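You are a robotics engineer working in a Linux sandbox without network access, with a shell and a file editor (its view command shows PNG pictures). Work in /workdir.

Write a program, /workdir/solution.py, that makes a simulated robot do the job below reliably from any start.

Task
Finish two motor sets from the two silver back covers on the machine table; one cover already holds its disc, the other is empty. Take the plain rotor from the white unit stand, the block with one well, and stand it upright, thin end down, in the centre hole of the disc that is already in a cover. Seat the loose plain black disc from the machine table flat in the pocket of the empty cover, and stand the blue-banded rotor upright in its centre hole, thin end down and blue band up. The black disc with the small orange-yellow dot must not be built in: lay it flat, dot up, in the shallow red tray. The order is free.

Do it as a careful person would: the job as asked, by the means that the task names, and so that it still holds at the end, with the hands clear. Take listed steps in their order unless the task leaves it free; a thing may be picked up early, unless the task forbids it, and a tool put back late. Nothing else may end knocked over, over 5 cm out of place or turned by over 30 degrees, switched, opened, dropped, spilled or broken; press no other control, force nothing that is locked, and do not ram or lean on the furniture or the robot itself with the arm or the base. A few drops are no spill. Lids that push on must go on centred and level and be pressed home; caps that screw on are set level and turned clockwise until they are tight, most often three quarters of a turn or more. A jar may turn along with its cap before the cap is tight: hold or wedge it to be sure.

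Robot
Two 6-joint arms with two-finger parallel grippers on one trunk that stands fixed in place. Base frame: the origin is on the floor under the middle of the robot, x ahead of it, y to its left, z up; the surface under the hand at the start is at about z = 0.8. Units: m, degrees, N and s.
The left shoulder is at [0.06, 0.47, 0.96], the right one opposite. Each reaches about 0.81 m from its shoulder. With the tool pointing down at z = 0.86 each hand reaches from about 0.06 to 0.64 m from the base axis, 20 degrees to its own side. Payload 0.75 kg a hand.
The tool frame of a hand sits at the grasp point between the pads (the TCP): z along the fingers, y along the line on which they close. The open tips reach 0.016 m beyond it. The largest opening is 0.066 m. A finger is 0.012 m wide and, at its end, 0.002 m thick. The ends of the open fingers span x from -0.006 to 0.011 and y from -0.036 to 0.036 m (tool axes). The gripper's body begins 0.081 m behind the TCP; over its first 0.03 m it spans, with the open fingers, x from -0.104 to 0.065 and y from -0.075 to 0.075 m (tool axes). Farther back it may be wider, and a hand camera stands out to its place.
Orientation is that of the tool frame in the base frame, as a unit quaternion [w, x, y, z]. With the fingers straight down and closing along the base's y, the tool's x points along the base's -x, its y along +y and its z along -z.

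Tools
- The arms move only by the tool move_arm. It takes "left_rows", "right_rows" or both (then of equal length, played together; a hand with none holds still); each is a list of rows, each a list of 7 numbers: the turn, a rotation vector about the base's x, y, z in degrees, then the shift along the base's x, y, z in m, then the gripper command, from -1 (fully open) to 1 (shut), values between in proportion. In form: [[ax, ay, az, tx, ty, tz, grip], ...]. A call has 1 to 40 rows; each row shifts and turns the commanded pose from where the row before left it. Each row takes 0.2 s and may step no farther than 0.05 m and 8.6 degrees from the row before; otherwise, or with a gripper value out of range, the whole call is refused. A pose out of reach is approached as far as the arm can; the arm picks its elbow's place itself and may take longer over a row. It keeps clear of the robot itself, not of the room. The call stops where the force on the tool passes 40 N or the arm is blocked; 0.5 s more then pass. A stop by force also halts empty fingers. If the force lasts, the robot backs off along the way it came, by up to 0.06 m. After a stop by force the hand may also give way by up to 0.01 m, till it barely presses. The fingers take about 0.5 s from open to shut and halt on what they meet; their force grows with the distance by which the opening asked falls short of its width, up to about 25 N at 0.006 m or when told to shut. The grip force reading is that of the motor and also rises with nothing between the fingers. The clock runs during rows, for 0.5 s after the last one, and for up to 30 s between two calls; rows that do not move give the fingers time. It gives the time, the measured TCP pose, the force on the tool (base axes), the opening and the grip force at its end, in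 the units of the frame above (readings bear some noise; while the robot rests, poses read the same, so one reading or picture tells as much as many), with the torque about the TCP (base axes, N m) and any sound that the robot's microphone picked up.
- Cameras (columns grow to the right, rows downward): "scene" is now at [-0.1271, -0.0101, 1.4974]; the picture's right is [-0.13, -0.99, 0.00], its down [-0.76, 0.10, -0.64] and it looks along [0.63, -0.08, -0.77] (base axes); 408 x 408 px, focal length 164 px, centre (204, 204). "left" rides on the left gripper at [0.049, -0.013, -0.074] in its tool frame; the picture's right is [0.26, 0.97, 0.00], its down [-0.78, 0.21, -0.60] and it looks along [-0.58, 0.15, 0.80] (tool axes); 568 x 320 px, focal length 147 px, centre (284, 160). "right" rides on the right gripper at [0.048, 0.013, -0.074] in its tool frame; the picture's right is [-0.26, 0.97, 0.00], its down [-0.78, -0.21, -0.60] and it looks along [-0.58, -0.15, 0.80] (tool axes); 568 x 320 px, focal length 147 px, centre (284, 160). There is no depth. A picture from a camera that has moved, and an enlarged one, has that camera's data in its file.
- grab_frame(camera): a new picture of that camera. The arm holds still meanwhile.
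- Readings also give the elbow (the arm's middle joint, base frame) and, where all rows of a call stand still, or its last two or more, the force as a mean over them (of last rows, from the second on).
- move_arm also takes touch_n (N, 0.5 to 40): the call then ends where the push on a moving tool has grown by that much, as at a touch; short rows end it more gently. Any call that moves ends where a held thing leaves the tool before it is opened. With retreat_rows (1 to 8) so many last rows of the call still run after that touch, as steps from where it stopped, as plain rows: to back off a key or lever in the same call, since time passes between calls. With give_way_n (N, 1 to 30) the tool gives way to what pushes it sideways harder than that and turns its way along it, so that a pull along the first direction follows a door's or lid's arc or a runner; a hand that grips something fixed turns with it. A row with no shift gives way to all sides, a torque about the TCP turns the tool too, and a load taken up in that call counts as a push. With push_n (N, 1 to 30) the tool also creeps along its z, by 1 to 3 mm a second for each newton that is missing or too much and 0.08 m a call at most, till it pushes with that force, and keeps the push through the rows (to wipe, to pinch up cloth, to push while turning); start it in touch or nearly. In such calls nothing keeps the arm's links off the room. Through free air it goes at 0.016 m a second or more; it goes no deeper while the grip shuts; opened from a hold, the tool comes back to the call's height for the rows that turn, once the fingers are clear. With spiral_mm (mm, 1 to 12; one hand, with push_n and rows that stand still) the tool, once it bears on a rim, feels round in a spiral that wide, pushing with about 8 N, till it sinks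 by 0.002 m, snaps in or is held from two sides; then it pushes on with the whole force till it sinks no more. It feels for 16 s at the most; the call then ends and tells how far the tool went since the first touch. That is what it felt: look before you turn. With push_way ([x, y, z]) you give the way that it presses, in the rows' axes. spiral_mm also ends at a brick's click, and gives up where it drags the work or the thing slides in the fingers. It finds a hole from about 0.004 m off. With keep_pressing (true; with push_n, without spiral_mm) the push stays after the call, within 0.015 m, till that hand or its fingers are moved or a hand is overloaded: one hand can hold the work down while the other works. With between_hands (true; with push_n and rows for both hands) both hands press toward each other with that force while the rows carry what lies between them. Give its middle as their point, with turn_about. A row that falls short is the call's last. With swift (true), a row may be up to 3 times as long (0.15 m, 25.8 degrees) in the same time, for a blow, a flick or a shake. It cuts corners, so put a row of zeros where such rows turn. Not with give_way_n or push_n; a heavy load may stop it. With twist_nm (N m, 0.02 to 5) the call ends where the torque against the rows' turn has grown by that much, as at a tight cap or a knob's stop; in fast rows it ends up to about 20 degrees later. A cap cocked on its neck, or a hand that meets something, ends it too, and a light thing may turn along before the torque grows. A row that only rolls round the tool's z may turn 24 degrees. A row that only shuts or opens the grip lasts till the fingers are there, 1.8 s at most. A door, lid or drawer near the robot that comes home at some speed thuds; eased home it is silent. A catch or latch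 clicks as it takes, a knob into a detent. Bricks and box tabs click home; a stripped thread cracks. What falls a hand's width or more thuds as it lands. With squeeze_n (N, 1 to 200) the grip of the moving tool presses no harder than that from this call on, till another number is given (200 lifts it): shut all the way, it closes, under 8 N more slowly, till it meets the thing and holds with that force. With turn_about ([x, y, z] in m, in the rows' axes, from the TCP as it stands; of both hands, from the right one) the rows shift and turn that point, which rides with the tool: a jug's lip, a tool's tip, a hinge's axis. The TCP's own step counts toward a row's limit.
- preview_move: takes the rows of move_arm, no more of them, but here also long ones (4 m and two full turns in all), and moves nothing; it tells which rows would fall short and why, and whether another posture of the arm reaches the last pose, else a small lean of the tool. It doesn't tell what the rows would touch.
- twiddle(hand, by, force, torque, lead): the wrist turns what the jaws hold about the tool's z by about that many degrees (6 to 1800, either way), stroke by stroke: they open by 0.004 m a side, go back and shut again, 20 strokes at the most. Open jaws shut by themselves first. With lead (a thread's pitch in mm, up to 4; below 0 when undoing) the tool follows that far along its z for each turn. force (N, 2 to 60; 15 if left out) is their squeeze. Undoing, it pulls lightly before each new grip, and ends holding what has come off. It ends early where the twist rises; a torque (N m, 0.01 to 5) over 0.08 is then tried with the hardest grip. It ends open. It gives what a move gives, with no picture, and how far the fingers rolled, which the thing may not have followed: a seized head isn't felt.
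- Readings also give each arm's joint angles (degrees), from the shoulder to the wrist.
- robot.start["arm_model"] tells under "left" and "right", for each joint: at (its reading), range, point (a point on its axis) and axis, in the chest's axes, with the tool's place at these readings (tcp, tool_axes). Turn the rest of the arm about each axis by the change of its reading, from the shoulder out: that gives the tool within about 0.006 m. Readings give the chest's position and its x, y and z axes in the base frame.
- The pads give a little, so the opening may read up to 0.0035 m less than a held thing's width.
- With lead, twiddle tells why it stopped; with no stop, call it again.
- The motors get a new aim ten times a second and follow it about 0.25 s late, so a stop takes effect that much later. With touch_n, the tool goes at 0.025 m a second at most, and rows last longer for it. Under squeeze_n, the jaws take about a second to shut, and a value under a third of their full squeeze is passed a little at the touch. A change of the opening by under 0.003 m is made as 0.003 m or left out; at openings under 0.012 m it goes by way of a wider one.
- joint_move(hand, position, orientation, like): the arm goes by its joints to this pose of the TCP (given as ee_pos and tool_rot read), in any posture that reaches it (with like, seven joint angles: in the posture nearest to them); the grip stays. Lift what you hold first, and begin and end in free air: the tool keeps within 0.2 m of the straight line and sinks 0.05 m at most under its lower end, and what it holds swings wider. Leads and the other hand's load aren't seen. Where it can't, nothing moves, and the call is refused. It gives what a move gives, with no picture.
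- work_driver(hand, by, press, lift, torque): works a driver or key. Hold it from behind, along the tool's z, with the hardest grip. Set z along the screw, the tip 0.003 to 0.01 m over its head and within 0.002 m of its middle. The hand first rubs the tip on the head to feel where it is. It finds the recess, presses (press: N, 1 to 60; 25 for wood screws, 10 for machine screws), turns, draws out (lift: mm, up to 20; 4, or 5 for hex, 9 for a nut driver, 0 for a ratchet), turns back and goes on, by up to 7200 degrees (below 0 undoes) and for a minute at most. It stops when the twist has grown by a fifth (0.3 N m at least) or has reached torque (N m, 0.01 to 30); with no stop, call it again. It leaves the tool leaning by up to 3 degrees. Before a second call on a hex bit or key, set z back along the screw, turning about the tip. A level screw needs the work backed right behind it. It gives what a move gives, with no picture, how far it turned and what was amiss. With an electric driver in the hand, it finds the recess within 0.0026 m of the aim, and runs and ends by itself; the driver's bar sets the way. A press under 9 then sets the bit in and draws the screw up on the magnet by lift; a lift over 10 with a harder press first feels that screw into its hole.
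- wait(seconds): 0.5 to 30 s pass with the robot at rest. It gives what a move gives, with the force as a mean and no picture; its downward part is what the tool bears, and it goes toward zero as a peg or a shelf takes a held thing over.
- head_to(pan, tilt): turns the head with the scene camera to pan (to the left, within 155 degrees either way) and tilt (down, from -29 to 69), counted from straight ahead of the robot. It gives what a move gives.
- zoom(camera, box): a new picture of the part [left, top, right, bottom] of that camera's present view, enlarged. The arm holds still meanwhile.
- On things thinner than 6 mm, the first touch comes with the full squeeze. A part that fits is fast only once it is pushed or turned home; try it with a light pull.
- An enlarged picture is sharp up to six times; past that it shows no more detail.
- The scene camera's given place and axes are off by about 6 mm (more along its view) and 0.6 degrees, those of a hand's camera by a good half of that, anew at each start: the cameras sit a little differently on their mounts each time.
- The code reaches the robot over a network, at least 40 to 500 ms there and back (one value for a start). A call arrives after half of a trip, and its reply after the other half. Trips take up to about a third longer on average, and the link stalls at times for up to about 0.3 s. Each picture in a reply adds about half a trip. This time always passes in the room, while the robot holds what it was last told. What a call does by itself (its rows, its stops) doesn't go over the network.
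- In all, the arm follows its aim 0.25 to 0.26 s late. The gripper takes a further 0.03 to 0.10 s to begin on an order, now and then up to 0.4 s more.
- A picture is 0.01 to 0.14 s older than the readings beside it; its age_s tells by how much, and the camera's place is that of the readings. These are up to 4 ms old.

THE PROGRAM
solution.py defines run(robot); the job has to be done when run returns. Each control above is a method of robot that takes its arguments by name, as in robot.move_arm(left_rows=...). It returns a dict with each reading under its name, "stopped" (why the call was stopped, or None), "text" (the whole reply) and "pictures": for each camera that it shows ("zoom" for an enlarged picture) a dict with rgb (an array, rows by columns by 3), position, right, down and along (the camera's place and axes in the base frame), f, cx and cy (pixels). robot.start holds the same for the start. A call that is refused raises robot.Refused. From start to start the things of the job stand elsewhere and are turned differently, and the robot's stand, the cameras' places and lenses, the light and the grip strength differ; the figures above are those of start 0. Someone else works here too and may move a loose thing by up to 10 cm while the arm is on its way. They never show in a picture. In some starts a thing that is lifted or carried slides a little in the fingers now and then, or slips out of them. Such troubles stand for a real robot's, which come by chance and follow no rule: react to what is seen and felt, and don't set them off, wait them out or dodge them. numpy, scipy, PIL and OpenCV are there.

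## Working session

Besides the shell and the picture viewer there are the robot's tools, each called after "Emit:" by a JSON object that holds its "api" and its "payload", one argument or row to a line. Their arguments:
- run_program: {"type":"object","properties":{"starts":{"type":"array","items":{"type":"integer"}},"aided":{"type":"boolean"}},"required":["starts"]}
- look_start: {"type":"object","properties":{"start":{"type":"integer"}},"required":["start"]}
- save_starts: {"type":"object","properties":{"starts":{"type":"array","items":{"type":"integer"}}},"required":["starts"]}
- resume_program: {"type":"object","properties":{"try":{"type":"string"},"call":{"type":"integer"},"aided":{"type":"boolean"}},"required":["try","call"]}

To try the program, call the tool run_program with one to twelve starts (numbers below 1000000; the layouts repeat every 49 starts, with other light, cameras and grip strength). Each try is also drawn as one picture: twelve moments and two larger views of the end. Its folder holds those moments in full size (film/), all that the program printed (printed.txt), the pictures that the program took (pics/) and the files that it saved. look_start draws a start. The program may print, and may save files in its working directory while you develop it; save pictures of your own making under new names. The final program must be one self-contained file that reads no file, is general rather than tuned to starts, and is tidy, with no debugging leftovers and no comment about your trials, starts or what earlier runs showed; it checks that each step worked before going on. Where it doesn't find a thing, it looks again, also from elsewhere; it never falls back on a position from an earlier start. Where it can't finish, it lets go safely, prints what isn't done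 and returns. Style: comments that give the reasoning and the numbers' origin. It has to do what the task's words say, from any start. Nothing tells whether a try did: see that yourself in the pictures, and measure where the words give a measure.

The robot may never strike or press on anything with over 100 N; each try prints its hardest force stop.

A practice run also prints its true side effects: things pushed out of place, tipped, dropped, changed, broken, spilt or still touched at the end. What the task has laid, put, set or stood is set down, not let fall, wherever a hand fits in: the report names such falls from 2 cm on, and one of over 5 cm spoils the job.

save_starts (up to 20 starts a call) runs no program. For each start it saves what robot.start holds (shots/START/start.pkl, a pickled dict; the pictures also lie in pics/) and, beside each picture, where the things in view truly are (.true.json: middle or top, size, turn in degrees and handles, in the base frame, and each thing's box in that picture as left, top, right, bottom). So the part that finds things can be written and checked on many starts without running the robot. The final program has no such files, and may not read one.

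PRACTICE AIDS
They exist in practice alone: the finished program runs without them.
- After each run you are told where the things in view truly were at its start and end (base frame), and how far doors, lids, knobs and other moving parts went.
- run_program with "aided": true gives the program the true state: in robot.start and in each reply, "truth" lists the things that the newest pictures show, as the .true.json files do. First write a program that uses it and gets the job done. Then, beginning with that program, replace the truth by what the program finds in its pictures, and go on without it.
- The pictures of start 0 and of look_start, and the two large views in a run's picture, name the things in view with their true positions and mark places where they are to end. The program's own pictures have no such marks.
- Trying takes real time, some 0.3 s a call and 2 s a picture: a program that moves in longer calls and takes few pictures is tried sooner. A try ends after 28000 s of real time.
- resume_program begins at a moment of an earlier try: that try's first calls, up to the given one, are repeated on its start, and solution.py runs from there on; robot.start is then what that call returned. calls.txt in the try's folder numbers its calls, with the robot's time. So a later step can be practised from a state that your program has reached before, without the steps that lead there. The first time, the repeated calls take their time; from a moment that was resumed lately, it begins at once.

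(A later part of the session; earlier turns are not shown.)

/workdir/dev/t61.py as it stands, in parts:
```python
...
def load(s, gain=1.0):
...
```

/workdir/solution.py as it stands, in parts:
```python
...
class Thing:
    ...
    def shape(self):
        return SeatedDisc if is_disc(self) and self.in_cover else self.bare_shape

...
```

Emit:
{"api": "run_program", "payload": {
  "starts": [40,41,42,43,44,45,46,47,48,1001,2002,3003],
  "aided": false
}}

```text
start 40: the program ran to its end; ended at 278 s after 172 calls; force stops 0; side effects: none; picture: runs/070_start40/film.png
truly, at the start (base frame, m): rotor middle [0.477, 0.065, 0.912], turned -90.0 degrees; inertia disc bore top [0.415, 0.23, 0.798], turned -102.0 degrees; inertia disc middle [0.334, -0.127, 0.804], turned -123.0 degrees; back cover pocket top [0.438, -0.114, 0.813], turned 78.0 degrees; blue banded rotor middle [0.455, -0.253, 0.82], turned -90.0 degrees; inertia disc bore top [0.334, -0.127, 0.785], turned 60.0 degrees; test disc middle [0.363, 0.036, 0.806], turned -108.0 degrees; red reject tray top [0.655, -0.207, 0.803], turned -170.0 degrees; back cover middle [0.438, -0.114, 0.812], turned 80.0 degrees; white unit stand middle [0.477, 0.065, 0.834], turned -90.0 degrees; bench scale middle [0.41, -0.45, 0.809], turned -90.0 degrees; red reject tray middle [0.655, -0.207, 0.815], turned -170.0 degrees; green rack middle [0.595, 0.01, 0.811], turned -90.0 degrees; bench scale tare button middle [0.324, -0.505, 0.819], slid to -0.0 (shut 0.0, open 0.002); arbor press ram middle [0.66, -0.45, 1.123], slid to 0.0 (shut 0.0, open 0.039); top drawer middle [0.436, 0.626, 0.637], slid to 0.0 (shut 0.0, open 0.34)
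truly, at the end (base frame, m): rotor middle [0.414, 0.23, 0.88], turned -87.0 degrees; inertia disc bore top [0.415, 0.23, 0.798], turned -102.0 degrees; inertia disc middle [0.438, -0.113, 0.817], turned -122.0 degrees; back cover pocket top [0.438, -0.114, 0.813], turned 78.0 degrees; blue banded rotor middle [0.439, -0.113, 0.88], turned 81.0 degrees; inertia disc bore top [0.438, -0.113, 0.798], turned 61.0 degrees; test disc middle [0.632, -0.211, 0.81], turned -143.0 degrees; red reject tray top [0.655, -0.207, 0.803], turned -170.0 degrees; bench scale tare button middle [0.324, -0.505, 0.819], slid to -0.0 (shut 0.0, open 0.002); bench scale middle [0.41, -0.45, 0.809], turned -90.0 degrees; gauge measure button middle [0.345, -0.668, 0.842], slid to -0.0 (shut 0.0, open 0.004); inertia disc middle [0.415, 0.23, 0.817], turned -90.0 degrees; gauge probe middle [0.4, -0.744, 0.955], slid to -0.0 (shut 0.0, open 0.06); back cover middle [0.415, 0.23, 0.812], turned -90.0 degrees; arbor press ram middle [0.66, -0.45, 1.123], slid to 0.0 (shut 0.0, open 0.039); arbor press lever middle [0.666, -0.495, 1.228], turned to -0.0 degrees (shut 0.0, open 90.0)
truly, parts that move: bench scale tare button slides from 0 (shut) to 2 (open) mm: -0 at the start, -0 to -0 on the way, -0 at the end; arbor press ram slides from 0 (shut) to 39 (open) mm: 0 at the start, 0 to 0 on the way, 0 at the end; top drawer slides from 0 (shut) to 340 (open) mm: 0 at the start, 0 to 0 on the way, 0 at the end; gauge measure button slides from 0 (shut) to 4 (open) mm: -0 at the start, -0 to -0 on the way, -0 at the end; arbor press lever turns from 0 (shut) to 90 (open) degrees: -0 at the start, -0 to -0 on the way, -0 at the end; gauge air valve turns from 0 (shut) to 90 (open) degrees: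 0 at the start, 0 to 0 on the way, 0 at the end; index button slides from 0 (shut) to 4 (open) mm: -0 at the start, -0 to -0 on the way, -0 at the end; back button slides from 0 (shut) to 4 (open) mm: -0 at the start, -0 to -0 on the way, -0 at the end

start 41: the program ran to its end; ended at 367 s after 189 calls; force stops 0; side effects: none; picture: runs/070_start41/film.png
truly, at the start (base frame, m): rotor middle [0.477, 0.015, 0.912], turned -90.0 degrees; inertia disc bore top [0.415, 0.18, 0.798], turned -102.0 degrees; inertia disc middle [0.303, -0.173, 0.804], turned -96.0 degrees; back cover pocket top [0.437, -0.156, 0.813], turned 125.0 degrees; blue banded rotor middle [0.455, -0.303, 0.82], turned -90.0 degrees; inertia disc bore top [0.303, -0.173, 0.785], turned 87.0 degrees; test disc middle [0.306, 0.016, 0.806], turned 43.0 degrees; red reject tray top [0.688, -0.324, 0.803], turned -109.0 degrees; back cover middle [0.437, -0.156, 0.812], turned 127.0 degrees; top drawer middle [0.436, 0.576, 0.637], slid to 0.0 (shut 0.0, open 0.34); white unit stand middle [0.477, 0.015, 0.834], turned -90.0 degrees; bench scale middle [0.41, -0.5, 0.809], turned -90.0 degrees
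truly, at the end (base frame, m): rotor middle [0.415, 0.18, 0.88], turned -87.0 degrees; inertia disc bore top [0.415, 0.18, 0.798], turned -102.0 degrees; inertia disc middle [0.438, -0.155, 0.817], turned -110.0 degrees; back cover pocket top [0.437, -0.156, 0.813], turned 125.0 degrees; blue banded rotor middle [0.438, -0.155, 0.88], turned 82.0 degrees; inertia disc bore top [0.438, -0.155, 0.798], turned 73.0 degrees; test disc middle [0.687, -0.324, 0.81], turned 13.0 degrees; red reject tray top [0.688, -0.324, 0.803], turned -109.0 degrees; bench scale tare button middle [0.324, -0.555, 0.819], slid to -0.0 (shut 0.0, open 0.002); bench scale middle [0.41, -0.5, 0.809], turned -90.0 degrees; gauge measure button middle [0.345, -0.718, 0.842], slid to -0.0 (shut 0.0, open 0.004); inertia disc middle [0.415, 0.18, 0.817], turned -90.0 degrees; arbor press ram middle [0.66, -0.5, 1.123], slid to 0.0 (shut 0.0, open 0.039); back cover middle [0.415, 0.18, 0.812], turned -90.0 degrees; gauge probe middle [0.4, -0.794, 0.955], slid to -0.0 (shut 0.0, open 0.06); back cover middle [0.437, -0.156, 0.812], turned 127.0 degrees
truly, parts that move: top drawer slides from 0 (shut) to 340 (open) mm: 0 at the start, 0 to 0 on the way, 0 at the end; bench scale tare button slides from 0 (shut) to 2 (open) mm: -0 at the start, -0 to -0 on the way, -0 at the end; gauge measure button slides from 0 (shut) to 4 (open) mm: -0 at the start, -0 to -0 on the way, -0 at the end; arbor press ram slides from 0 (shut) to 39 (open) mm: 0 at the start, 0 to 0 on the way, 0 at the end; gauge probe slides from 0 (shut) to 60 (open) mm: -0 at the start, -0 to -0 on the way, -0 at the end; arbor press lever turns from 0 (shut) to 90 (open) degrees: -0 at the start, -0 to -0 on the way, -0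 at the end; index button slides from 0 (shut) to 4 (open) mm: -0 at the start, -0 to -0 on the way, -0 at the end; back button slides from 0 (shut) to 4 (open) mm: -0 at the start, -0 to -0 on the way, -0 at the end

start 42: the program ran to its end; ended at 369 s after 257 calls; force stops 0; side effects: none; picture: runs/070_start42/film.png
truly, at the start (base frame, m): rotor middle [0.477, 0.015, 0.912], turned -90.0 degrees; inertia disc bore top [0.415, 0.18, 0.798], turned -102.0 degrees; inertia disc middle [0.312, -0.298, 0.804], turned 137.0 degrees; back cover pocket top [0.474, -0.101, 0.813], turned -98.0 degrees; blue banded rotor middle [0.455, -0.303, 0.82], turned -90.0 degrees; inertia disc bore top [0.312, -0.298, 0.785], turned -40.0 degrees; test disc middle [0.321, -0.045, 0.806], turned -105.0 degrees; red reject tray top [0.705, -0.285, 0.803], turned 85.0 degrees; bench scale middle [0.41, -0.5, 0.809], turned -90.0 degrees; back cover middle [0.474, -0.101, 0.812], turned -96.0 degrees; bench scale tare button middle [0.324, -0.555, 0.819], slid to -0.0 (shut 0.0, open 0.002); arbor press ram middle [0.66, -0.5, 1.123], slid to 0.0 (shut 0.0, open 0.039); white unit stand middle [0.477, 0.015, 0.834], turned -90.0 degrees; arbor press lever middle [0.666, -0.545, 1.228], turned to -0.0 degrees (shut 0.0, open 90.0); red reject tray middle [0.705, -0.285, 0.815], turned 85.0 degrees; top drawer middle [0.436, 0.576, 0.637], slid to 0.0 (shut 0.0, open 0.34)
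truly, at the end (base frame, m): rotor middle [0.415, 0.179, 0.88], turned -93.0 degrees; inertia disc bore top [0.415, 0.179, 0.798], turned -102.0 degrees; inertia disc middle [0.477, -0.102, 0.817], turned 117.0 degrees; back cover pocket top [0.476, -0.102, 0.813], turned -98.0 degrees; blue banded rotor middle [0.477, -0.103, 0.88], turned 70.0 degrees; inertia disc bore top [0.477, -0.102, 0.798], turned -60.0 degrees; test disc middle [0.704, -0.284, 0.81], turned -133.0 degrees; red reject tray top [0.705, -0.285, 0.803], turned 85.0 degrees; bench scale tare button middle [0.324, -0.555, 0.819], slid to -0.0 (shut 0.0, open 0.002); bench scale middle [0.41, -0.5, 0.809], turned -90.0 degrees; gauge measure button middle [0.345, -0.718, 0.842], slid to -0.0 (shut 0.0, open 0.004); arbor press ram middle [0.66, -0.5, 1.123], slid to 0.0 (shut 0.0, open 0.039); inertia disc middle [0.415, 0.179, 0.817], turned -90.0 degrees; back cover middle [0.415, 0.18, 0.812], turned -90.0 degrees; gauge probe middle [0.4, -0.794, 0.955], slid to -0.0 (shut 0.0, open 0.06); arbor press lever middle [0.666, -0.545, 1.228], turned to -0.0 degrees (shut 0.0, open 90.0)
truly, parts that move: bench scale tare button slides from 0 (shut) to 2 (open) mm: -0 at the start, -0 to -0 on the way, -0 at the end; arbor press ram slides from 0 (shut) to 39 (open) mm: 0 at the start, 0 to 0 on the way, 0 at the end; arbor press lever turns from 0 (shut) to 90 (open) degrees: -0 at the start, -0 to -0 on the way, -0 at the end; top drawer slides from 0 (shut) to 340 (open) mm: 0 at the start, 0 to 0 on the way, 0 at the end; gauge measure button slides from 0 (shut) to 4 (open) mm: -0 at the start, -0 to -0 on the way, -0 at the end; gauge probe slides from 0 (shut) to 60 (open) mm: -0 at the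 start, -0 to -0 on the way, -0 at the end; counter reset button slides from 0 (shut) to 4 (open) mm: -0 at the start, -0 to -0 on the way, -0 at the end; index button slides from 0 (shut) to 4 (open) mm: -0 at the start, -0 to -0 on the way, -0 at the end
the right arm stopped: stopped in row 9 (right hand): the held thing left the tool; the commanded pose is now the measured one
the plain disc is not in the fingers, which read 0 mm
the right arm stopped: stopped in row 14 (right hand): the held thing left the tool; the commanded pose is now the measured one
the dotted disc is not in the fingers, which read 0 mm
the right arm stopped: stopped in row 8 (right hand): the held thing left the tool; the commanded pose is now the measured one
the dotted disc is not in the fingers, which read 0 mm

start 43: the program ran to its end; ended at 300 s after 187 calls; force stops 0; side effects: none; picture: runs/070_start43/film.png
truly, at the start (base frame, m): rotor middle [0.527, 0.015, 0.912], turned -90.0 degrees; inertia disc bore top [0.465, 0.18, 0.798], turned -102.0 degrees; inertia disc middle [0.36, -0.132, 0.804], turned 153.0 degrees; back cover pocket top [0.492, -0.107, 0.813], turned 91.0 degrees; blue banded rotor middle [0.505, -0.302, 0.82], turned -90.0 degrees; inertia disc bore top [0.36, -0.132, 0.785], turned -24.0 degrees; test disc middle [0.423, 0.066, 0.806], turned -165.0 degrees; red reject tray top [0.717, -0.292, 0.803], turned 112.0 degrees; back cover middle [0.492, -0.107, 0.812], turned 93.0 degrees; white unit stand middle [0.527, 0.015, 0.834], turned -90.0 degrees; index button middle [0.622, 0.4, 0.839], slid to -0.0 (shut 0.0, open 0.004); top drawer middle [0.486, 0.576, 0.637], slid to 0.0 (shut 0.0, open 0.34)
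truly, at the end (base frame, m): rotor middle [0.466, 0.179, 0.88], turned -108.0 degrees; inertia disc bore top [0.465, 0.18, 0.798], turned -102.0 degrees; inertia disc middle [0.492, -0.107, 0.817], turned 154.0 degrees; back cover pocket top [0.492, -0.107, 0.813], turned 91.0 degrees; blue banded rotor middle [0.492, -0.107, 0.88], turned 69.0 degrees; inertia disc bore top [0.492, -0.107, 0.798], turned -23.0 degrees; test disc middle [0.715, -0.293, 0.81], turned 119.0 degrees; red reject tray top [0.717, -0.292, 0.803], turned 112.0 degrees; bench scale tare button middle [0.374, -0.555, 0.819], slid to -0.0 (shut 0.0, open 0.002); bench scale middle [0.46, -0.5, 0.809], turned -90.0 degrees; gauge measure button middle [0.395, -0.718, 0.842], slid to -0.0 (shut 0.0, open 0.004); index button middle [0.622, 0.4, 0.839], slid to -0.0 (shut 0.0, open 0.004); inertia disc middle [0.465, 0.18, 0.817], turned -90.0 degrees; back cover middle [0.465, 0.18, 0.812], turned -90.0 degrees; arbor press ram middle [0.71, -0.5, 1.123], slid to 0.0 (shut 0.0, open 0.039); press power switch middle [0.626, 0.2, 0.844], turned to 90.0 degrees (shut 0.0, open 90.0)
truly, parts that move: index button slides from 0 (shut) to 4 (open) mm: -0 at the start, -0 to -0 on the way, -0 at the end; top drawer slides from 0 (shut) to 340 (open) mm: 0 at the start, 0 to 0 on the way, 0 at the end; bench scale tare button slides from 0 (shut) to 2 (open) mm: -0 at the start, -0 to -0 on the way, -0 at the end; gauge measure button slides from 0 (shut) to 4 (open) mm: -0 at the start, -0 to -0 on the way, -0 at the end; gauge probe slides from 0 (shut) to 60 (open) mm: -0 at the start, -0 to -0 on the way, -0 at the end; arbor press ram slides from 0 (shut) to 39 (open) mm: 0 at the start,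 0 to 0 on the way, 0 at the end; back button slides from 0 (shut) to 4 (open) mm: -0 at the start, -0 to -0 on the way, -0 at the end; press button slides from 0 (shut) to 4 (open) mm: -0 at the start, -0 to -0 on the way, -0 at the end
the right camera does not show the dotted disc where it should be

start 44: the program ran to its end; ended at 254 s after 159 calls; force stops 0; side effects: none; picture: runs/070_start44/film.png
truly, at the start (base frame, m): rotor middle [0.477, 0.015, 0.912], turned -90.0 degrees; inertia disc bore top [0.415, 0.18, 0.798], turned -102.0 degrees; inertia disc middle [0.335, -0.21, 0.804], turned -43.0 degrees; back cover pocket top [0.446, -0.137, 0.813], turned -27.0 degrees; blue banded rotor middle [0.455, -0.302, 0.82], turned -90.0 degrees; inertia disc bore top [0.335, -0.21, 0.785], turned 140.0 degrees; test disc middle [0.348, -0.002, 0.806], turned -172.0 degrees; red reject tray top [0.705, -0.339, 0.803], turned -82.0 degrees; back cover middle [0.446, -0.137, 0.812], turned -25.0 degrees; bench scale middle [0.41, -0.5, 0.809], turned -90.0 degrees; white unit stand middle [0.477, 0.015, 0.834], turned -90.0 degrees; arbor press ram middle [0.66, -0.5, 1.123], slid to 0.0 (shut 0.0, open 0.039); green rack middle [0.595, -0.04, 0.811], turned -90.0 degrees; bench scale tare button middle [0.324, -0.555, 0.819], slid to -0.0 (shut 0.0, open 0.002); top drawer middle [0.436, 0.576, 0.637], slid to 0.0 (shut 0.0, open 0.34); red reject tray middle [0.705, -0.339, 0.815], turned -82.0 degrees
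truly, at the end (base frame, m): rotor middle [0.416, 0.18, 0.88], turned -91.0 degrees; inertia disc bore top [0.415, 0.18, 0.798], turned -102.0 degrees; inertia disc middle [0.446, -0.137, 0.817], turned -45.0 degrees; back cover pocket top [0.446, -0.137, 0.813], turned -27.0 degrees; blue banded rotor middle [0.447, -0.136, 0.88], turned 83.0 degrees; inertia disc bore top [0.446, -0.137, 0.798], turned 138.0 degrees; test disc middle [0.683, -0.342, 0.81], turned 169.0 degrees; red reject tray top [0.705, -0.339, 0.803], turned -82.0 degrees; bench scale tare button middle [0.324, -0.555, 0.819], slid to -0.0 (shut 0.0, open 0.002); bench scale middle [0.41, -0.5, 0.809], turned -90.0 degrees; gauge measure button middle [0.345, -0.718, 0.842], slid to -0.0 (shut 0.0, open 0.004); arbor press ram middle [0.66, -0.5, 1.123], slid to 0.0 (shut 0.0, open 0.039); inertia disc middle [0.415, 0.18, 0.817], turned -90.0 degrees; back cover middle [0.415, 0.18, 0.812], turned -90.0 degrees; gauge probe middle [0.4, -0.794, 0.955], slid to -0.0 (shut 0.0, open 0.06); back cover middle [0.446, -0.137, 0.812], turned -25.0 degrees
truly, parts that move: arbor press ram slides from 0 (shut) to 39 (open) mm: 0 at the start, 0 to 0 on the way, 0 at the end; bench scale tare button slides from 0 (shut) to 2 (open) mm: -0 at the start, -0 to -0 on the way, -0 at the end; top drawer slides from 0 (shut) to 340 (open) mm: 0 at the start, 0 to 0 on the way, 0 at the end; gauge measure button slides from 0 (shut) to 4 (open) mm: -0 at the start, -0 to -0 on the way, -0 at the end; gauge probe slides from 0 (shut) to 60 (open) mm: -0 at the start, -0 to -0 on the way, -0 at the end; arbor press lever turns from 0 (shut) to 90 (open) degrees: -0 at the start, -0 to -0 on the way, -0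 at the end; press button slides from 0 (shut) to 4 (open) mm: -0 at the start, -0 to -0 on the way, -0 at the end; counter reset button slides from 0 (shut) to 4 (open) mm: -0 at the start, -0 to -0 on the way, -0 at the end

start 45: the program ran to its end; ended at 298 s after 167 calls; force stops 0; side effects: none; picture: runs/070_start45/film.png
truly, at the start (base frame, m): rotor middle [0.527, 0.065, 0.912], turned -90.0 degrees; inertia disc bore top [0.465, 0.23, 0.798], turned -102.0 degrees; inertia disc middle [0.4, -0.169, 0.804], turned 57.0 degrees; back cover pocket top [0.542, -0.167, 0.813], turned 12.0 degrees; blue banded rotor middle [0.505, -0.253, 0.82], turned -90.0 degrees; inertia disc bore top [0.4, -0.169, 0.785], turned -120.0 degrees; test disc middle [0.41, -0.069, 0.806], turned -114.0 degrees; red reject tray top [0.737, -0.27, 0.803], turned 24.0 degrees; back cover middle [0.542, -0.167, 0.812], turned 14.0 degrees; bench scale middle [0.46, -0.45, 0.809], turned -90.0 degrees; bench scale tare button middle [0.374, -0.505, 0.819], slid to -0.0 (shut 0.0, open 0.002); top drawer middle [0.486, 0.626, 0.637], slid to 0.0 (shut 0.0, open 0.34); white unit stand middle [0.527, 0.065, 0.834], turned -90.0 degrees; arbor press ram middle [0.71, -0.45, 1.123], slid to 0.0 (shut 0.0, open 0.039); press button middle [0.622, 0.35, 0.839], slid to -0.0 (shut 0.0, open 0.004)
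truly, at the end (base frame, m): rotor middle [0.466, 0.228, 0.88], turned -103.0 degrees; inertia disc bore top [0.465, 0.228, 0.798], turned -102.0 degrees; inertia disc middle [0.542, -0.166, 0.817], turned 39.0 degrees; back cover pocket top [0.542, -0.166, 0.813], turned 12.0 degrees; blue banded rotor middle [0.543, -0.165, 0.88], turned 57.0 degrees; inertia disc bore top [0.542, -0.166, 0.798], turned -138.0 degrees; test disc middle [0.715, -0.281, 0.81], turned -84.0 degrees; red reject tray top [0.737, -0.27, 0.803], turned 24.0 degrees; bench scale tare button middle [0.374, -0.505, 0.819], slid to -0.0 (shut 0.0, open 0.002); bench scale middle [0.46, -0.45, 0.809], turned -90.0 degrees; gauge measure button middle [0.395, -0.668, 0.842], slid to -0.0 (shut 0.0, open 0.004); inertia disc middle [0.465, 0.228, 0.817], turned -90.0 degrees; back cover middle [0.465, 0.229, 0.812], turned -90.0 degrees; press button middle [0.622, 0.35, 0.839], slid to -0.0 (shut 0.0, open 0.004); counter reset button middle [0.622, 0.3, 0.839], slid to -0.0 (shut 0.0, open 0.004); arbor press ram middle [0.71, -0.45, 1.123], slid to 0.0 (shut 0.0, open 0.039)
truly, parts that move: bench scale tare button slides from 0 (shut) to 2 (open) mm: -0 at the start, -0 to -0 on the way, -0 at the end; top drawer slides from 0 (shut) to 340 (open) mm: 0 at the start, 0 to 0 on the way, 0 at the end; arbor press ram slides from 0 (shut) to 39 (open) mm: 0 at the start, 0 to 0 on the way, 0 at the end; press button slides from 0 (shut) to 4 (open) mm: -0 at the start, -0 to -0 on the way, -0 at the end; gauge measure button slides from 0 (shut) to 4 (open) mm: -0 at the start, -0 to -0 on the way, -0 at the end; gauge probe slides from 0 (shut) to 60 (open) mm: -0 at the start, -0 to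 -0 on the way, -0 at the end; counter reset button slides from 0 (shut) to 4 (open) mm: -0 at the start, -0 to -0 on the way, -0 at the end; index button slides from 0 (shut) to 4 (open) mm: -0 at the start, -0 to -0 on the way, -0 at the end

start 46: the program ran to its end; ended at 269 s after 164 calls; force stops 0; side effects: none; picture: runs/070_start46/film.png
truly, at the start (base frame, m): rotor middle [0.477, 0.115, 0.912], turned -90.0 degrees; inertia disc bore top [0.415, 0.28, 0.798], turned -102.0 degrees; inertia disc middle [0.345, -0.104, 0.804], turned -120.0 degrees; back cover pocket top [0.455, -0.084, 0.813], turned -2.0 degrees; blue banded rotor middle [0.455, -0.203, 0.82], turned -90.0 degrees; inertia disc bore top [0.345, -0.104, 0.785], turned 63.0 degrees; test disc middle [0.362, 0.018, 0.806], turned -154.0 degrees; red reject tray top [0.64, -0.226, 0.803], turned 91.0 degrees; back cover middle [0.455, -0.084, 0.812], turned 0.0 degrees; bench scale middle [0.41, -0.4, 0.809], turned -90.0 degrees; white unit stand middle [0.477, 0.115, 0.834], turned -90.0 degrees; bench scale tare button middle [0.324, -0.455, 0.819], slid to -0.0 (shut 0.0, open 0.002); red reject tray middle [0.64, -0.226, 0.815], turned 91.0 degrees; green rack middle [0.595, 0.06, 0.811], turned -90.0 degrees; arbor press ram middle [0.66, -0.4, 1.123], slid to 0.0 (shut 0.0, open 0.039); top drawer middle [0.436, 0.676, 0.637], slid to 0.0 (shut 0.0, open 0.34)
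truly, at the end (base frame, m): rotor middle [0.416, 0.28, 0.88], turned -109.0 degrees; inertia disc bore top [0.416, 0.28, 0.798], turned -102.0 degrees; inertia disc middle [0.456, -0.083, 0.817], turned -121.0 degrees; back cover pocket top [0.455, -0.084, 0.813], turned -2.0 degrees; blue banded rotor middle [0.456, -0.083, 0.88], turned 70.0 degrees; inertia disc bore top [0.456, -0.083, 0.798], turned 62.0 degrees; test disc middle [0.616, -0.227, 0.81], turned 162.0 degrees; red reject tray top [0.64, -0.226, 0.803], turned 91.0 degrees; bench scale tare button middle [0.324, -0.455, 0.819], slid to -0.0 (shut 0.0, open 0.002); bench scale middle [0.41, -0.4, 0.809], turned -90.0 degrees; gauge measure button middle [0.345, -0.618, 0.842], slid to -0.0 (shut 0.0, open 0.004); gauge probe middle [0.4, -0.694, 0.955], slid to -0.0 (shut 0.0, open 0.06); inertia disc middle [0.416, 0.28, 0.817], turned -90.0 degrees; back cover middle [0.415, 0.28, 0.812], turned -90.0 degrees; arbor press ram middle [0.66, -0.4, 1.123], slid to 0.0 (shut 0.0, open 0.039); press power switch middle [0.576, 0.3, 0.844], turned to 90.0 degrees (shut 0.0, open 90.0)
truly, parts that move: bench scale tare button slides from 0 (shut) to 2 (open) mm: -0 at the start, -0 to -0 on the way, -0 at the end; arbor press ram slides from 0 (shut) to 39 (open) mm: 0 at the start, 0 to 0 on the way, 0 at the end; top drawer slides from 0 (shut) to 340 (open) mm: 0 at the start, 0 to 0 on the way, 0 at the end; gauge measure button slides from 0 (shut) to 4 (open) mm: -0 at the start, -0 to -0 on the way, -0 at the end; gauge probe slides from 0 (shut) to 60 (open) mm: -0 at the start, -0 to -0 on the way, -0 at the end; arbor press lever turns from 0 (shut) to 90 (open) degrees: -0 at the start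, -0 to -0 on the way, -0 at the end; gauge air valve turns from 0 (shut) to 90 (open) degrees: 0 at the start, 0 to 0 on the way, 0 at the end; balancer power switch turns from 0 (shut) to 90 (open) degrees: 0 at the start, 0 to 0 on the way, 0 at the end

start 47: the program ran to its end; ended at 335 s after 201 calls; force stops 0; side effects: none; picture: runs/070_start47/film.png
truly, at the start (base frame, m): rotor middle [0.477, 0.065, 0.912], turned -90.0 degrees; inertia disc bore top [0.415, 0.23, 0.798], turned -102.0 degrees; inertia disc middle [0.371, -0.181, 0.804], turned 172.0 degrees; back cover pocket top [0.467, -0.061, 0.813], turned -136.0 degrees; blue banded rotor middle [0.455, -0.253, 0.82], turned -90.0 degrees; inertia disc bore top [0.371, -0.181, 0.785], turned -5.0 degrees; test disc middle [0.304, 0.106, 0.806], turned -101.0 degrees; red reject tray top [0.668, -0.251, 0.803], turned -128.0 degrees; back cover middle [0.467, -0.061, 0.812], turned -134.0 degrees; bench scale middle [0.41, -0.45, 0.809], turned -90.0 degrees; bench scale tare button middle [0.324, -0.505, 0.819], slid to -0.0 (shut 0.0, open 0.002); white unit stand middle [0.477, 0.065, 0.834], turned -90.0 degrees; arbor press ram middle [0.66, -0.45, 1.123], slid to 0.0 (shut 0.0, open 0.039); red reject tray middle [0.668, -0.251, 0.815], turned -128.0 degrees; green rack middle [0.595, 0.01, 0.811], turned -90.0 degrees; top drawer middle [0.436, 0.626, 0.637], slid to 0.0 (shut 0.0, open 0.34)
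truly, at the end (base frame, m): rotor middle [0.414, 0.23, 0.88], turned -91.0 degrees; inertia disc bore top [0.414, 0.229, 0.798], turned -102.0 degrees; inertia disc middle [0.466, -0.061, 0.817], turned 172.0 degrees; back cover pocket top [0.466, -0.061, 0.813], turned -136.0 degrees; blue banded rotor middle [0.467, -0.06, 0.88], turned 88.0 degrees; inertia disc bore top [0.466, -0.061, 0.798], turned -5.0 degrees; test disc middle [0.667, -0.251, 0.81], turned -88.0 degrees; red reject tray top [0.668, -0.251, 0.803], turned -128.0 degrees; bench scale tare button middle [0.324, -0.505, 0.819], slid to -0.0 (shut 0.0, open 0.002); bench scale middle [0.41, -0.45, 0.809], turned -90.0 degrees; gauge measure button middle [0.345, -0.668, 0.842], slid to -0.0 (shut 0.0, open 0.004); gauge probe middle [0.4, -0.744, 0.955], slid to -0.0 (shut 0.0, open 0.06); inertia disc middle [0.414, 0.229, 0.817], turned -90.0 degrees; back cover middle [0.415, 0.23, 0.812], turned -90.0 degrees; arbor press ram middle [0.66, -0.45, 1.123], slid to 0.0 (shut 0.0, open 0.039); arbor press lever middle [0.666, -0.495, 1.228], turned to -0.0 degrees (shut 0.0, open 90.0)
truly, parts that move: bench scale tare button slides from 0 (shut) to 2 (open) mm: -0 at the start, -0 to -0 on the way, -0 at the end; arbor press ram slides from 0 (shut) to 39 (open) mm: 0 at the start, 0 to 0 on the way, 0 at the end; top drawer slides from 0 (shut) to 340 (open) mm: 0 at the start, 0 to 0 on the way, 0 at the end; gauge measure button slides from 0 (shut) to 4 (open) mm: -0 at the start, -0 to -0 on the way, -0 at the end; gauge probe slides from 0 (shut) to 60 (open) mm: -0 at the start, -0 to -0 on the way, -0 at the end; arbor press lever turns from 0 (shut) to 90 (open) degrees: -0 at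 the start, -0 to -0 on the way, -0 at the end; gauge air valve turns from 0 (shut) to 90 (open) degrees: 0 at the start, 0 to 0 on the way, 0 at the end; index button slides from 0 (shut) to 4 (open) mm: -0 at the start, -0 to -0 on the way, -0 at the end
the right camera does not show the dotted disc where it should be
the right arm stopped: stopped in row 7 (right hand): the held thing left the tool; the commanded pose is now the measured one
the blue-banded rotor is not in the fingers, which read 0 mm

start 48: the program ran to its end; ended at 312 s after 157 calls; force stops 0; side effects: none; picture: runs/070_start48/film.png
truly, at the start (base frame, m): rotor middle [0.477, 0.015, 0.912], turned -90.0 degrees; inertia disc bore top [0.415, 0.18, 0.798], turned -102.0 degrees; inertia disc middle [0.32, -0.216, 0.804], turned -149.0 degrees; back cover pocket top [0.456, -0.109, 0.813], turned -114.0 degrees; blue banded rotor middle [0.455, -0.303, 0.82], turned -90.0 degrees; inertia disc bore top [0.32, -0.216, 0.785], turned 34.0 degrees; test disc middle [0.309, -0.021, 0.806], turned -34.0 degrees; red reject tray top [0.673, -0.279, 0.803], turned 168.0 degrees; arbor press ram middle [0.66, -0.5, 1.123], slid to 0.0 (shut 0.0, open 0.039); bench scale middle [0.41, -0.5, 0.809], turned -90.0 degrees; bench scale tare button middle [0.324, -0.555, 0.819], slid to -0.0 (shut 0.0, open 0.002); red reject tray middle [0.673, -0.279, 0.815], turned 168.0 degrees; back cover middle [0.456, -0.109, 0.812], turned -112.0 degrees; arbor press lever middle [0.666, -0.545, 1.228], turned to -0.0 degrees (shut 0.0, open 90.0); top drawer middle [0.436, 0.576, 0.637], slid to 0.0 (shut 0.0, open 0.34); green rack middle [0.595, -0.04, 0.811], turned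 -90.0 degrees
truly, at the end (base frame, m): rotor middle [0.415, 0.179, 0.88], turned -91.0 degrees; inertia disc bore top [0.415, 0.18, 0.798], turned -102.0 degrees; inertia disc middle [0.455, -0.109, 0.817], turned -148.0 degrees; back cover pocket top [0.455, -0.109, 0.813], turned -114.0 degrees; blue banded rotor middle [0.456, -0.109, 0.88], turned 85.0 degrees; inertia disc bore top [0.455, -0.109, 0.798], turned 35.0 degrees; test disc middle [0.649, -0.275, 0.81], turned -81.0 degrees; red reject tray top [0.673, -0.279, 0.803], turned 168.0 degrees; bench scale tare button middle [0.324, -0.555, 0.819], slid to -0.0 (shut 0.0, open 0.002); bench scale middle [0.41, -0.5, 0.809], turned -90.0 degrees; gauge measure button middle [0.345, -0.718, 0.842], slid to -0.0 (shut 0.0, open 0.004); arbor press ram middle [0.66, -0.5, 1.123], slid to 0.0 (shut 0.0, open 0.039); inertia disc middle [0.415, 0.18, 0.817], turned -90.0 degrees; back cover middle [0.415, 0.18, 0.812], turned -90.0 degrees; gauge probe middle [0.4, -0.794, 0.955], slid to -0.0 (shut 0.0, open 0.06); press power switch middle [0.576, 0.2, 0.844], turned to 90.0 degrees (shut 0.0, open 90.0)
truly, parts that move: arbor press ram slides from 0 (shut) to 39 (open) mm: 0 at the start, 0 to 0 on the way, 0 at the end; bench scale tare button slides from 0 (shut) to 2 (open) mm: -0 at the start, -0 to -0 on the way, -0 at the end; arbor press lever turns from 0 (shut) to 90 (open) degrees: -0 at the start, -0 to -0 on the way, -0 at the end; top drawer slides from 0 (shut) to 340 (open) mm: 0 at the start, 0 to 0 on the way, 0 at the end; gauge measure button slides from 0 (shut) to 4 (open) mm: -0 at the start, -0 to -0 on the way, -0 at the end; gauge probe slides from 0 (shut) to 60 (open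) mm: -0 at the start, -0 to -0 on the way, -0 at the end; press power switch turns from 0 (shut) to 90 (open) degrees: 90 at the start, 90 to 90 on the way, 90 at the end; index button slides from 0 (shut) to 4 (open) mm: -0 at the start, -0 to -0 on the way, -0 at the end

start 1001: the program ran to its end; ended at 329 s after 200 calls; force stops 0; side effects: none; picture: runs/070_start1001/film.png
truly, at the start (base frame, m): rotor middle [0.477, 0.015, 0.912], turned -90.0 degrees; inertia disc bore top [0.415, 0.18, 0.798], turned -102.0 degrees; inertia disc middle [0.32, -0.13, 0.804], turned 166.0 degrees; back cover pocket top [0.471, -0.17, 0.813], turned 134.0 degrees; blue banded rotor middle [0.455, -0.302, 0.82], turned -90.0 degrees; inertia disc bore top [0.32, -0.13, 0.785], turned -11.0 degrees; test disc middle [0.299, 0.077, 0.806], turned -110.0 degrees; red reject tray top [0.654, -0.297, 0.803], turned 76.0 degrees; bench scale middle [0.41, -0.5, 0.809], turned -90.0 degrees; inertia disc middle [0.415, 0.18, 0.817], turned -90.0 degrees; back cover middle [0.471, -0.17, 0.812], turned 136.0 degrees; back cover middle [0.415, 0.18, 0.812], turned -90.0 degrees; white unit stand middle [0.477, 0.015, 0.834], turned -90.0 degrees; bench scale tare button middle [0.324, -0.555, 0.819], slid to -0.0 (shut 0.0, open 0.002); arbor press ram middle [0.66, -0.5, 1.123], slid to 0.0 (shut 0.0, open 0.039); red reject tray middle [0.654, -0.297, 0.815], turned 76.0 degrees
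truly, at the end (base frame, m): rotor middle [0.416, 0.18, 0.88], turned -93.0 degrees; inertia disc bore top [0.416, 0.18, 0.798], turned -102.0 degrees; inertia disc middle [0.471, -0.17, 0.817], turned -165.0 degrees; back cover pocket top [0.471, -0.17, 0.813], turned 134.0 degrees; blue banded rotor middle [0.472, -0.17, 0.88], turned 82.0 degrees; inertia disc bore top [0.471, -0.17, 0.798], turned 18.0 degrees; test disc middle [0.653, -0.297, 0.81], turned -155.0 degrees; red reject tray top [0.654, -0.297, 0.803], turned 76.0 degrees; bench scale tare button middle [0.324, -0.555, 0.819], slid to -0.0 (shut 0.0, open 0.002); bench scale middle [0.41, -0.5, 0.809], turned -90.0 degrees; gauge measure button middle [0.345, -0.718, 0.842], slid to -0.0 (shut 0.0, open 0.004); arbor press ram middle [0.66, -0.5, 1.123], slid to 0.0 (shut 0.0, open 0.039); inertia disc middle [0.416, 0.18, 0.817], turned -90.0 degrees; back cover middle [0.415, 0.18, 0.812], turned -90.0 degrees; gauge probe middle [0.4, -0.794, 0.955], slid to -0.0 (shut 0.0, open 0.06); back cover middle [0.471, -0.17, 0.812], turned 136.0 degrees
truly, parts that move: bench scale tare button slides from 0 (shut) to 2 (open) mm: -0 at the start, -0 to -0 on the way, -0 at the end; arbor press ram slides from 0 (shut) to 39 (open) mm: 0 at the start, 0 to 0 on the way, 0 at the end; gauge measure button slides from 0 (shut) to 4 (open) mm: -0 at the start, -0 to -0 on the way, -0 at the end; gauge probe slides from 0 (shut) to 60 (open) mm: -0 at the start, -0 to -0 on the way, -0 at the end; index button slides from 0 (shut) to 4 (open) mm: -0 at the start, -0 to -0 on the way, -0 at the end; back button slides from 0 (shut) to 4 (open) mm: -0 at the start, -0 to -0 on the way, -0 at the end;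 press button slides from 0 (shut) to 4 (open) mm: -0 at the start, -0 to -0 on the way, -0 at the end; red emergency stop slides from 0 (shut) to 8 (open) mm: 0 at the start, 0 to 0 on the way, 0 at the end
the right camera does not show the plain disc where it should be

start 2002: the program ran to its end; ended at 332 s after 176 calls; force stops 0; side effects: none; picture: runs/070_start2002/film.png
truly, at the start (base frame, m): rotor middle [0.477, 0.015, 0.912], turned -90.0 degrees; inertia disc bore top [0.415, 0.18, 0.798], turned -102.0 degrees; inertia disc middle [0.312, -0.298, 0.804], turned 137.0 degrees; back cover pocket top [0.474, -0.101, 0.813], turned -98.0 degrees; blue banded rotor middle [0.455, -0.303, 0.82], turned -90.0 degrees; inertia disc bore top [0.312, -0.298, 0.785], turned -40.0 degrees; test disc middle [0.321, -0.045, 0.806], turned -105.0 degrees; red reject tray top [0.705, -0.285, 0.803], turned 85.0 degrees; back cover middle [0.474, -0.101, 0.812], turned -96.0 degrees; bench scale middle [0.41, -0.5, 0.809], turned -90.0 degrees; white unit stand middle [0.477, 0.015, 0.834], turned -90.0 degrees; top drawer middle [0.436, 0.576, 0.637], slid to 0.0 (shut 0.0, open 0.34); bench scale tare button middle [0.324, -0.555, 0.819], slid to -0.0 (shut 0.0, open 0.002); green rack middle [0.595, -0.04, 0.811], turned -90.0 degrees; arbor press ram middle [0.66, -0.5, 1.123], slid to 0.0 (shut 0.0, open 0.039); red reject tray middle [0.705, -0.285, 0.815], turned 85.0 degrees
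truly, at the end (base frame, m): rotor middle [0.416, 0.179, 0.88], turned -94.0 degrees; inertia disc bore top [0.415, 0.179, 0.798], turned -102.0 degrees; inertia disc middle [0.474, -0.101, 0.817], turned 166.0 degrees; back cover pocket top [0.474, -0.101, 0.813], turned -98.0 degrees; blue banded rotor middle [0.474, -0.1, 0.88], turned 137.0 degrees; inertia disc bore top [0.474, -0.101, 0.798], turned -11.0 degrees; test disc middle [0.682, -0.285, 0.81], turned -124.0 degrees; red reject tray top [0.705, -0.285, 0.803], turned 85.0 degrees; bench scale tare button middle [0.324, -0.555, 0.819], slid to -0.0 (shut 0.0, open 0.002); bench scale middle [0.41, -0.5, 0.809], turned -90.0 degrees; gauge measure button middle [0.345, -0.718, 0.842], slid to -0.0 (shut 0.0, open 0.004); arbor press ram middle [0.66, -0.5, 1.123], slid to 0.0 (shut 0.0, open 0.039); inertia disc middle [0.415, 0.179, 0.817], turned -90.0 degrees; back cover middle [0.415, 0.18, 0.812], turned -90.0 degrees; gauge probe middle [0.4, -0.794, 0.955], slid to -0.0 (shut 0.0, open 0.06); press power switch middle [0.576, 0.2, 0.844], turned to 90.0 degrees (shut 0.0, open 90.0)
truly, parts that move: top drawer slides from 0 (shut) to 340 (open) mm: 0 at the start, 0 to 0 on the way, 0 at the end; bench scale tare button slides from 0 (shut) to 2 (open) mm: -0 at the start, -0 to -0 on the way, -0 at the end; arbor press ram slides from 0 (shut) to 39 (open) mm: 0 at the start, 0 to 0 on the way, 0 at the end; gauge measure button slides from 0 (shut) to 4 (open) mm: -0 at the start, -0 to -0 on the way, -0 at the end; gauge probe slides from 0 (shut) to 60 (open) mm: -0 at the start, -0 to -0 on the way, -0 at the end; arbor press lever turns from 0 (shut) to 90 (open) degrees: -0 at the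 start, -0 to -0 on the way, -0 at the end; press power switch turns from 0 (shut) to 90 (open) degrees: 90 at the start, 90 to 90 on the way, 90 at the end; index button slides from 0 (shut) to 4 (open) mm: -0 at the start, -0 to -0 on the way, -0 at the end
the right camera does not show the blue-banded rotor where it should be

start 3003: the program ran to its end; ended at 330 s after 213 calls; force stops 0; side effects: none; picture: runs/070_start3003/film.png
truly, at the start (base frame, m): rotor middle [0.477, 0.065, 0.912], turned -90.0 degrees; inertia disc bore top [0.415, 0.23, 0.798], turned -102.0 degrees; inertia disc middle [0.309, -0.205, 0.804], turned 123.0 degrees; back cover pocket top [0.445, -0.162, 0.813], turned 144.0 degrees; blue banded rotor middle [0.455, -0.252, 0.82], turned -90.0 degrees; inertia disc bore top [0.309, -0.205, 0.785], turned -54.0 degrees; test disc middle [0.358, 0.12, 0.806], turned -174.0 degrees; red reject tray top [0.689, -0.277, 0.803], turned -8.0 degrees; back cover middle [0.445, -0.162, 0.812], turned 146.0 degrees; bench scale middle [0.41, -0.45, 0.809], turned -90.0 degrees; bench scale tare button middle [0.324, -0.505, 0.819], slid to -0.0 (shut 0.0, open 0.002); arbor press ram middle [0.66, -0.45, 1.123], slid to 0.0 (shut 0.0, open 0.039); red reject tray middle [0.689, -0.277, 0.815], turned -8.0 degrees; white unit stand middle [0.477, 0.065, 0.834], turned -90.0 degrees; green rack middle [0.595, 0.01, 0.811], turned -90.0 degrees; arbor press lever middle [0.666, -0.495, 1.228], turned to -0.0 degrees (shut 0.0, open 90.0)
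truly, at the end (base frame, m): rotor middle [0.415, 0.229, 0.88], turned -88.0 degrees; inertia disc bore top [0.415, 0.23, 0.798], turned -102.0 degrees; inertia disc middle [0.445, -0.162, 0.817], turned 122.0 degrees; back cover pocket top [0.446, -0.163, 0.813], turned 144.0 degrees; blue banded rotor middle [0.446, -0.162, 0.88], turned 24.0 degrees; inertia disc bore top [0.445, -0.162, 0.798], turned -55.0 degrees; test disc middle [0.687, -0.278, 0.81], turned 157.0 degrees; red reject tray top [0.689, -0.277, 0.803], turned -8.0 degrees; bench scale tare button middle [0.324, -0.505, 0.819], slid to -0.0 (shut 0.0, open 0.002); bench scale middle [0.41, -0.45, 0.809], turned -90.0 degrees; gauge measure button middle [0.345, -0.668, 0.842], slid to -0.0 (shut 0.0, open 0.004); inertia disc middle [0.415, 0.23, 0.817], turned -90.0 degrees; gauge probe middle [0.4, -0.744, 0.955], slid to -0.0 (shut 0.0, open 0.06); back cover middle [0.415, 0.23, 0.812], turned -90.0 degrees; arbor press ram middle [0.66, -0.45, 1.123], slid to 0.0 (shut 0.0, open 0.039); press power switch middle [0.576, 0.25, 0.844], turned to 90.0 degrees (shut 0.0, open 90.0)
truly, parts that move: bench scale tare button slides from 0 (shut) to 2 (open) mm: -0 at the start, -0 to -0 on the way, -0 at the end; arbor press ram slides from 0 (shut) to 39 (open) mm: 0 at the start, 0 to 0 on the way, 0 at the end; arbor press lever turns from 0 (shut) to 90 (open) degrees: -0 at the start, -0 to -0 on the way, -0 at the end; gauge measure button slides from 0 (shut) to 4 (open) mm: -0 at the start, -0 to -0 on the way, -0 at the end; gauge probe slides from 0 (shut) to 60 (open) mm: -0 at the start, -0 to -0 on the way, -0 at the end; top drawer slides from 0 (shut) to 340 (open) mm: 0 at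 the start, 0 to 0 on the way, 0 at the end; press power switch turns from 0 (shut) to 90 (open) degrees: 90 at the start, 90 to 90 on the way, 90 at the end; index button slides from 0 (shut) to 4 (open) mm: -0 at the start, -0 to -0 on the way, -0 at the end
the right arm stopped: stopped in row 5 (right hand): the held thing left the tool; the commanded pose is now the measured one
the blue-banded rotor is not in the fingers, which read 0 mm
the right arm stopped: stopped in row 6 (right hand): the held thing left the tool; the commanded pose is now the measured one
the blue-banded rotor is not in the fingers, which read 0 mm
```

View /workdir/runs/070_start42/film.png

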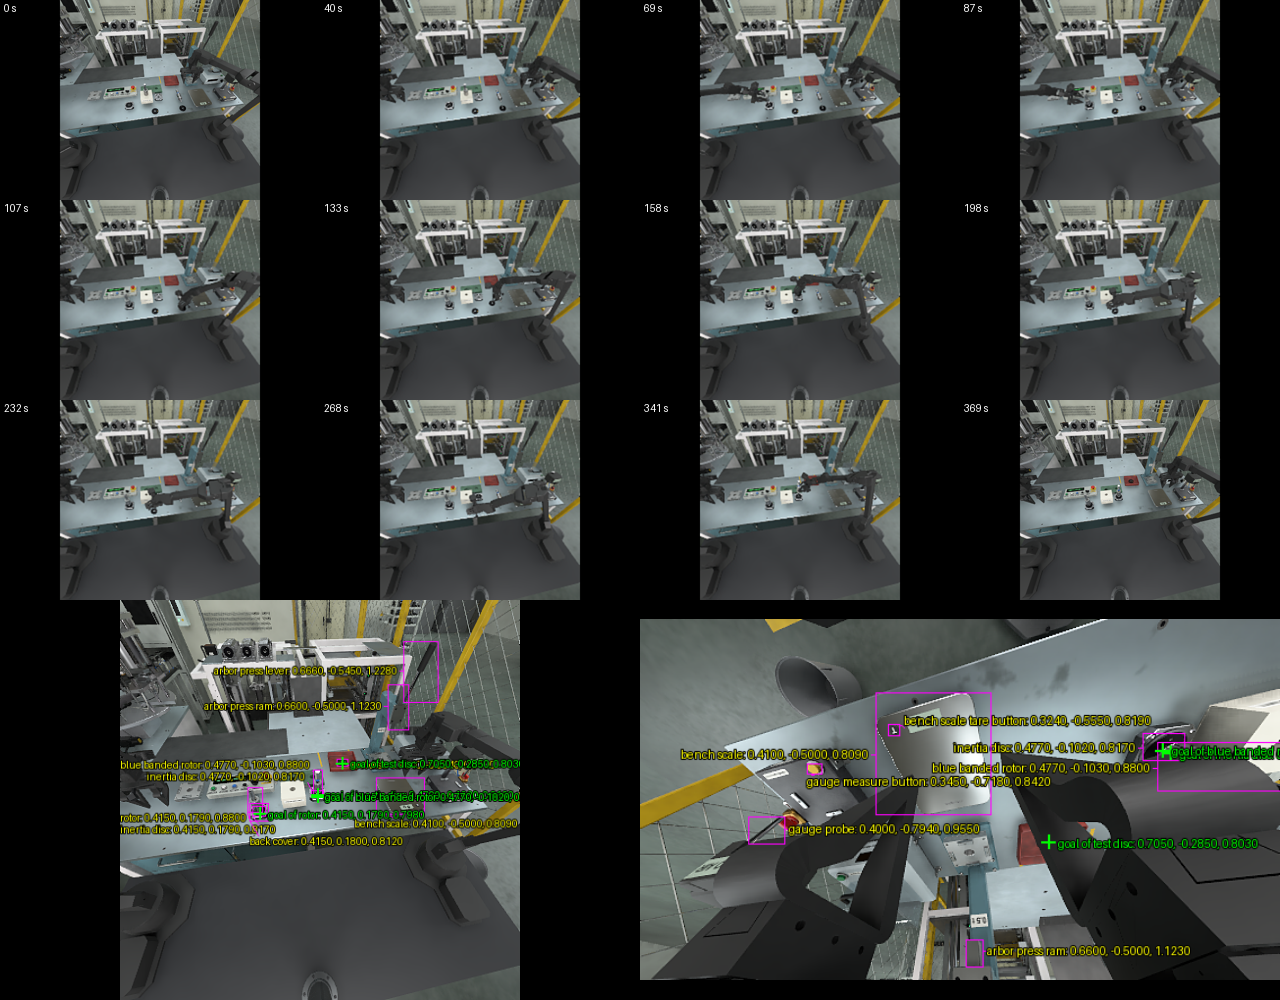

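```bash
cd /workdir/runs/070_start42; ls | head; ls film | head -20; ls pics | tail -24 | tr '\n' ' '; tail -12 calls.txt | cut -c1-150
```

```text
calls.txt
film
film.png
pics
printed.txt
solution.py
00_0s.png
01_40s.png
02_69s.png
03_87s.png
04_107s.png
05_133s.png
06_158s.png
07_198s.png
08_232s.png
09_268s.png
10_341s.png
11_369s.png
264_zoom.json 264_zoom.png 277_zoom.json 277_zoom.png 278_zoom.json 278_zoom.png 280_scene.json 280_scene.png 281_zoom.json 281_zoom.png 282_zoom.json 282_zoom.png 283_zoom.json 283_zoom.png 284_zoom.json 284_zoom.png 285_zoom.json 285_zoom.png 286_zoom.json 286_zoom.png 287_zoom.json 287_zoom.png 288_zoom.json 288_zoom.png 246 362.2 s zoom
247 362.5 s zoom
248 368.7 s move_arm
249 368.8 s grab_frame
250 368.8 s zoom
251 368.9 s zoom
252 369.0 s zoom
253 369.1 s zoom
254 369.1 s zoom
255 369.2 s zoom
256 369.3 s zoom
257 369.4 s zoom
```

```bash
cd /workdir/dev; cat > t98.py <<'EOF'
import sys,glob,json,cv2,numpy as np
ends={40:((.414,.23),(.439,-.113),(.632,-.211)),41:((.415,.18),(.438,-.155),(.687,-.324)),42:((.415,.179),(.477,-.103),(.704,-.284)),43:((.466,.179),(.492,-.107),(.715,-.293)),
44:((.416,.18),(.447,-.136),(.683,-.342)),45:((.466,.228),(.543,-.165),(.715,-.281)),46:((.416,.28),(.456,-.083),(.616,-.227)),47:((.414,.23),(.467,-.06),(.667,-.251)),
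48:((.415,.179),(.456,-.109),(.649,-.275)),1001:((.416,.18),(.472,-.17),(.653,-.297)),2002:((.416,.179),(.474,-.1),(.682,-.285)),3003:((.415,.229),(.446,-.162),(.687,-.278))}
tiles=[]
for s,P in ends.items():
    fs=sorted(glob.glob('../runs/070_start%d/pics/*.json'%s)); last=max(i for i,f in enumerate(fs) if f.endswith('scene.json'))
    J=[json.load(open(f)) for f in fs[last+1:]]; I=[cv2.imread(f[:-4]+'png') for f in fs[last+1:]]; row=[]
    for (x,y),z,w,h in zip(P,(.885,.885,.81),(.065,.065,.065),(.09,.09,.09)):
        j=J[0]; R=np.array([j['right'],j['down'],j['along']]); c=R@(np.array([x,y,z])-j['position']); u,v=c[:2]/c[2]; a,b=w/c[2],h/c[2]
        U,V=np.meshgrid(np.linspace(u-a,u+a,156),np.linspace(v-b,v+b,216)); out=np.zeros((216,156,3),np.uint8)
        for j,im in zip(J,I):
            mx,my=(j['f']*U+j['cx']).astype('f4'),(j['f']*V+j['cy']).astype('f4'); ok=(mx>1)&(my>1)&(mx<im.shape[1]-2)&(my<im.shape[0]-2)
            out[ok]=cv2.remap(im,mx,my,cv2.INTER_LINEAR)[ok]
        row.append(out)
    t=np.hstack(row+[np.zeros((216,8,3),np.uint8)]); cv2.putText(t,str(s),(4,18),0,.6,(0,255,255),2); tiles.append(t)
cv2.imwrite('/tmp/ends.png',np.vstack([np.hstack(tiles[k:k+3]) for k in range(0,12,3)]))
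EOF
python3 t98.py; cmp ../solution.py ../runs/070_start42/solution.py && echo same; cat ../runs/070_start*/printed.txt | sort | uniq -c
```

```text
same
      3 the blue-banded rotor is not in the fingers, which read 0 mm
      2 the dotted disc is not in the fingers, which read 0 mm
      1 the plain disc is not in the fingers, which read 0 mm
      1 the right arm stopped: stopped in row 14 (right hand): the held thing left the tool; the commanded pose is now the measured one
      1 the right arm stopped: stopped in row 5 (right hand): the held thing left the tool; the commanded pose is now the measured one
      1 the right arm stopped: stopped in row 6 (right hand): the held thing left the tool; the commanded pose is now the measured one
      1 the right arm stopped: stopped in row 7 (right hand): the held thing left the tool; the commanded pose is now the measured one
      1 the right arm stopped: stopped in row 8 (right hand): the held thing left the tool; the commanded pose is now the measured one
      1 the right arm stopped: stopped in row 9 (right hand): the held thing left the tool; the commanded pose is now the measured one
      1 the right camera does not show the blue-banded rotor where it should be
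      2 the right camera does not show the dotted disc where it should be
      1 the right camera does not show the plain disc where it should be
```

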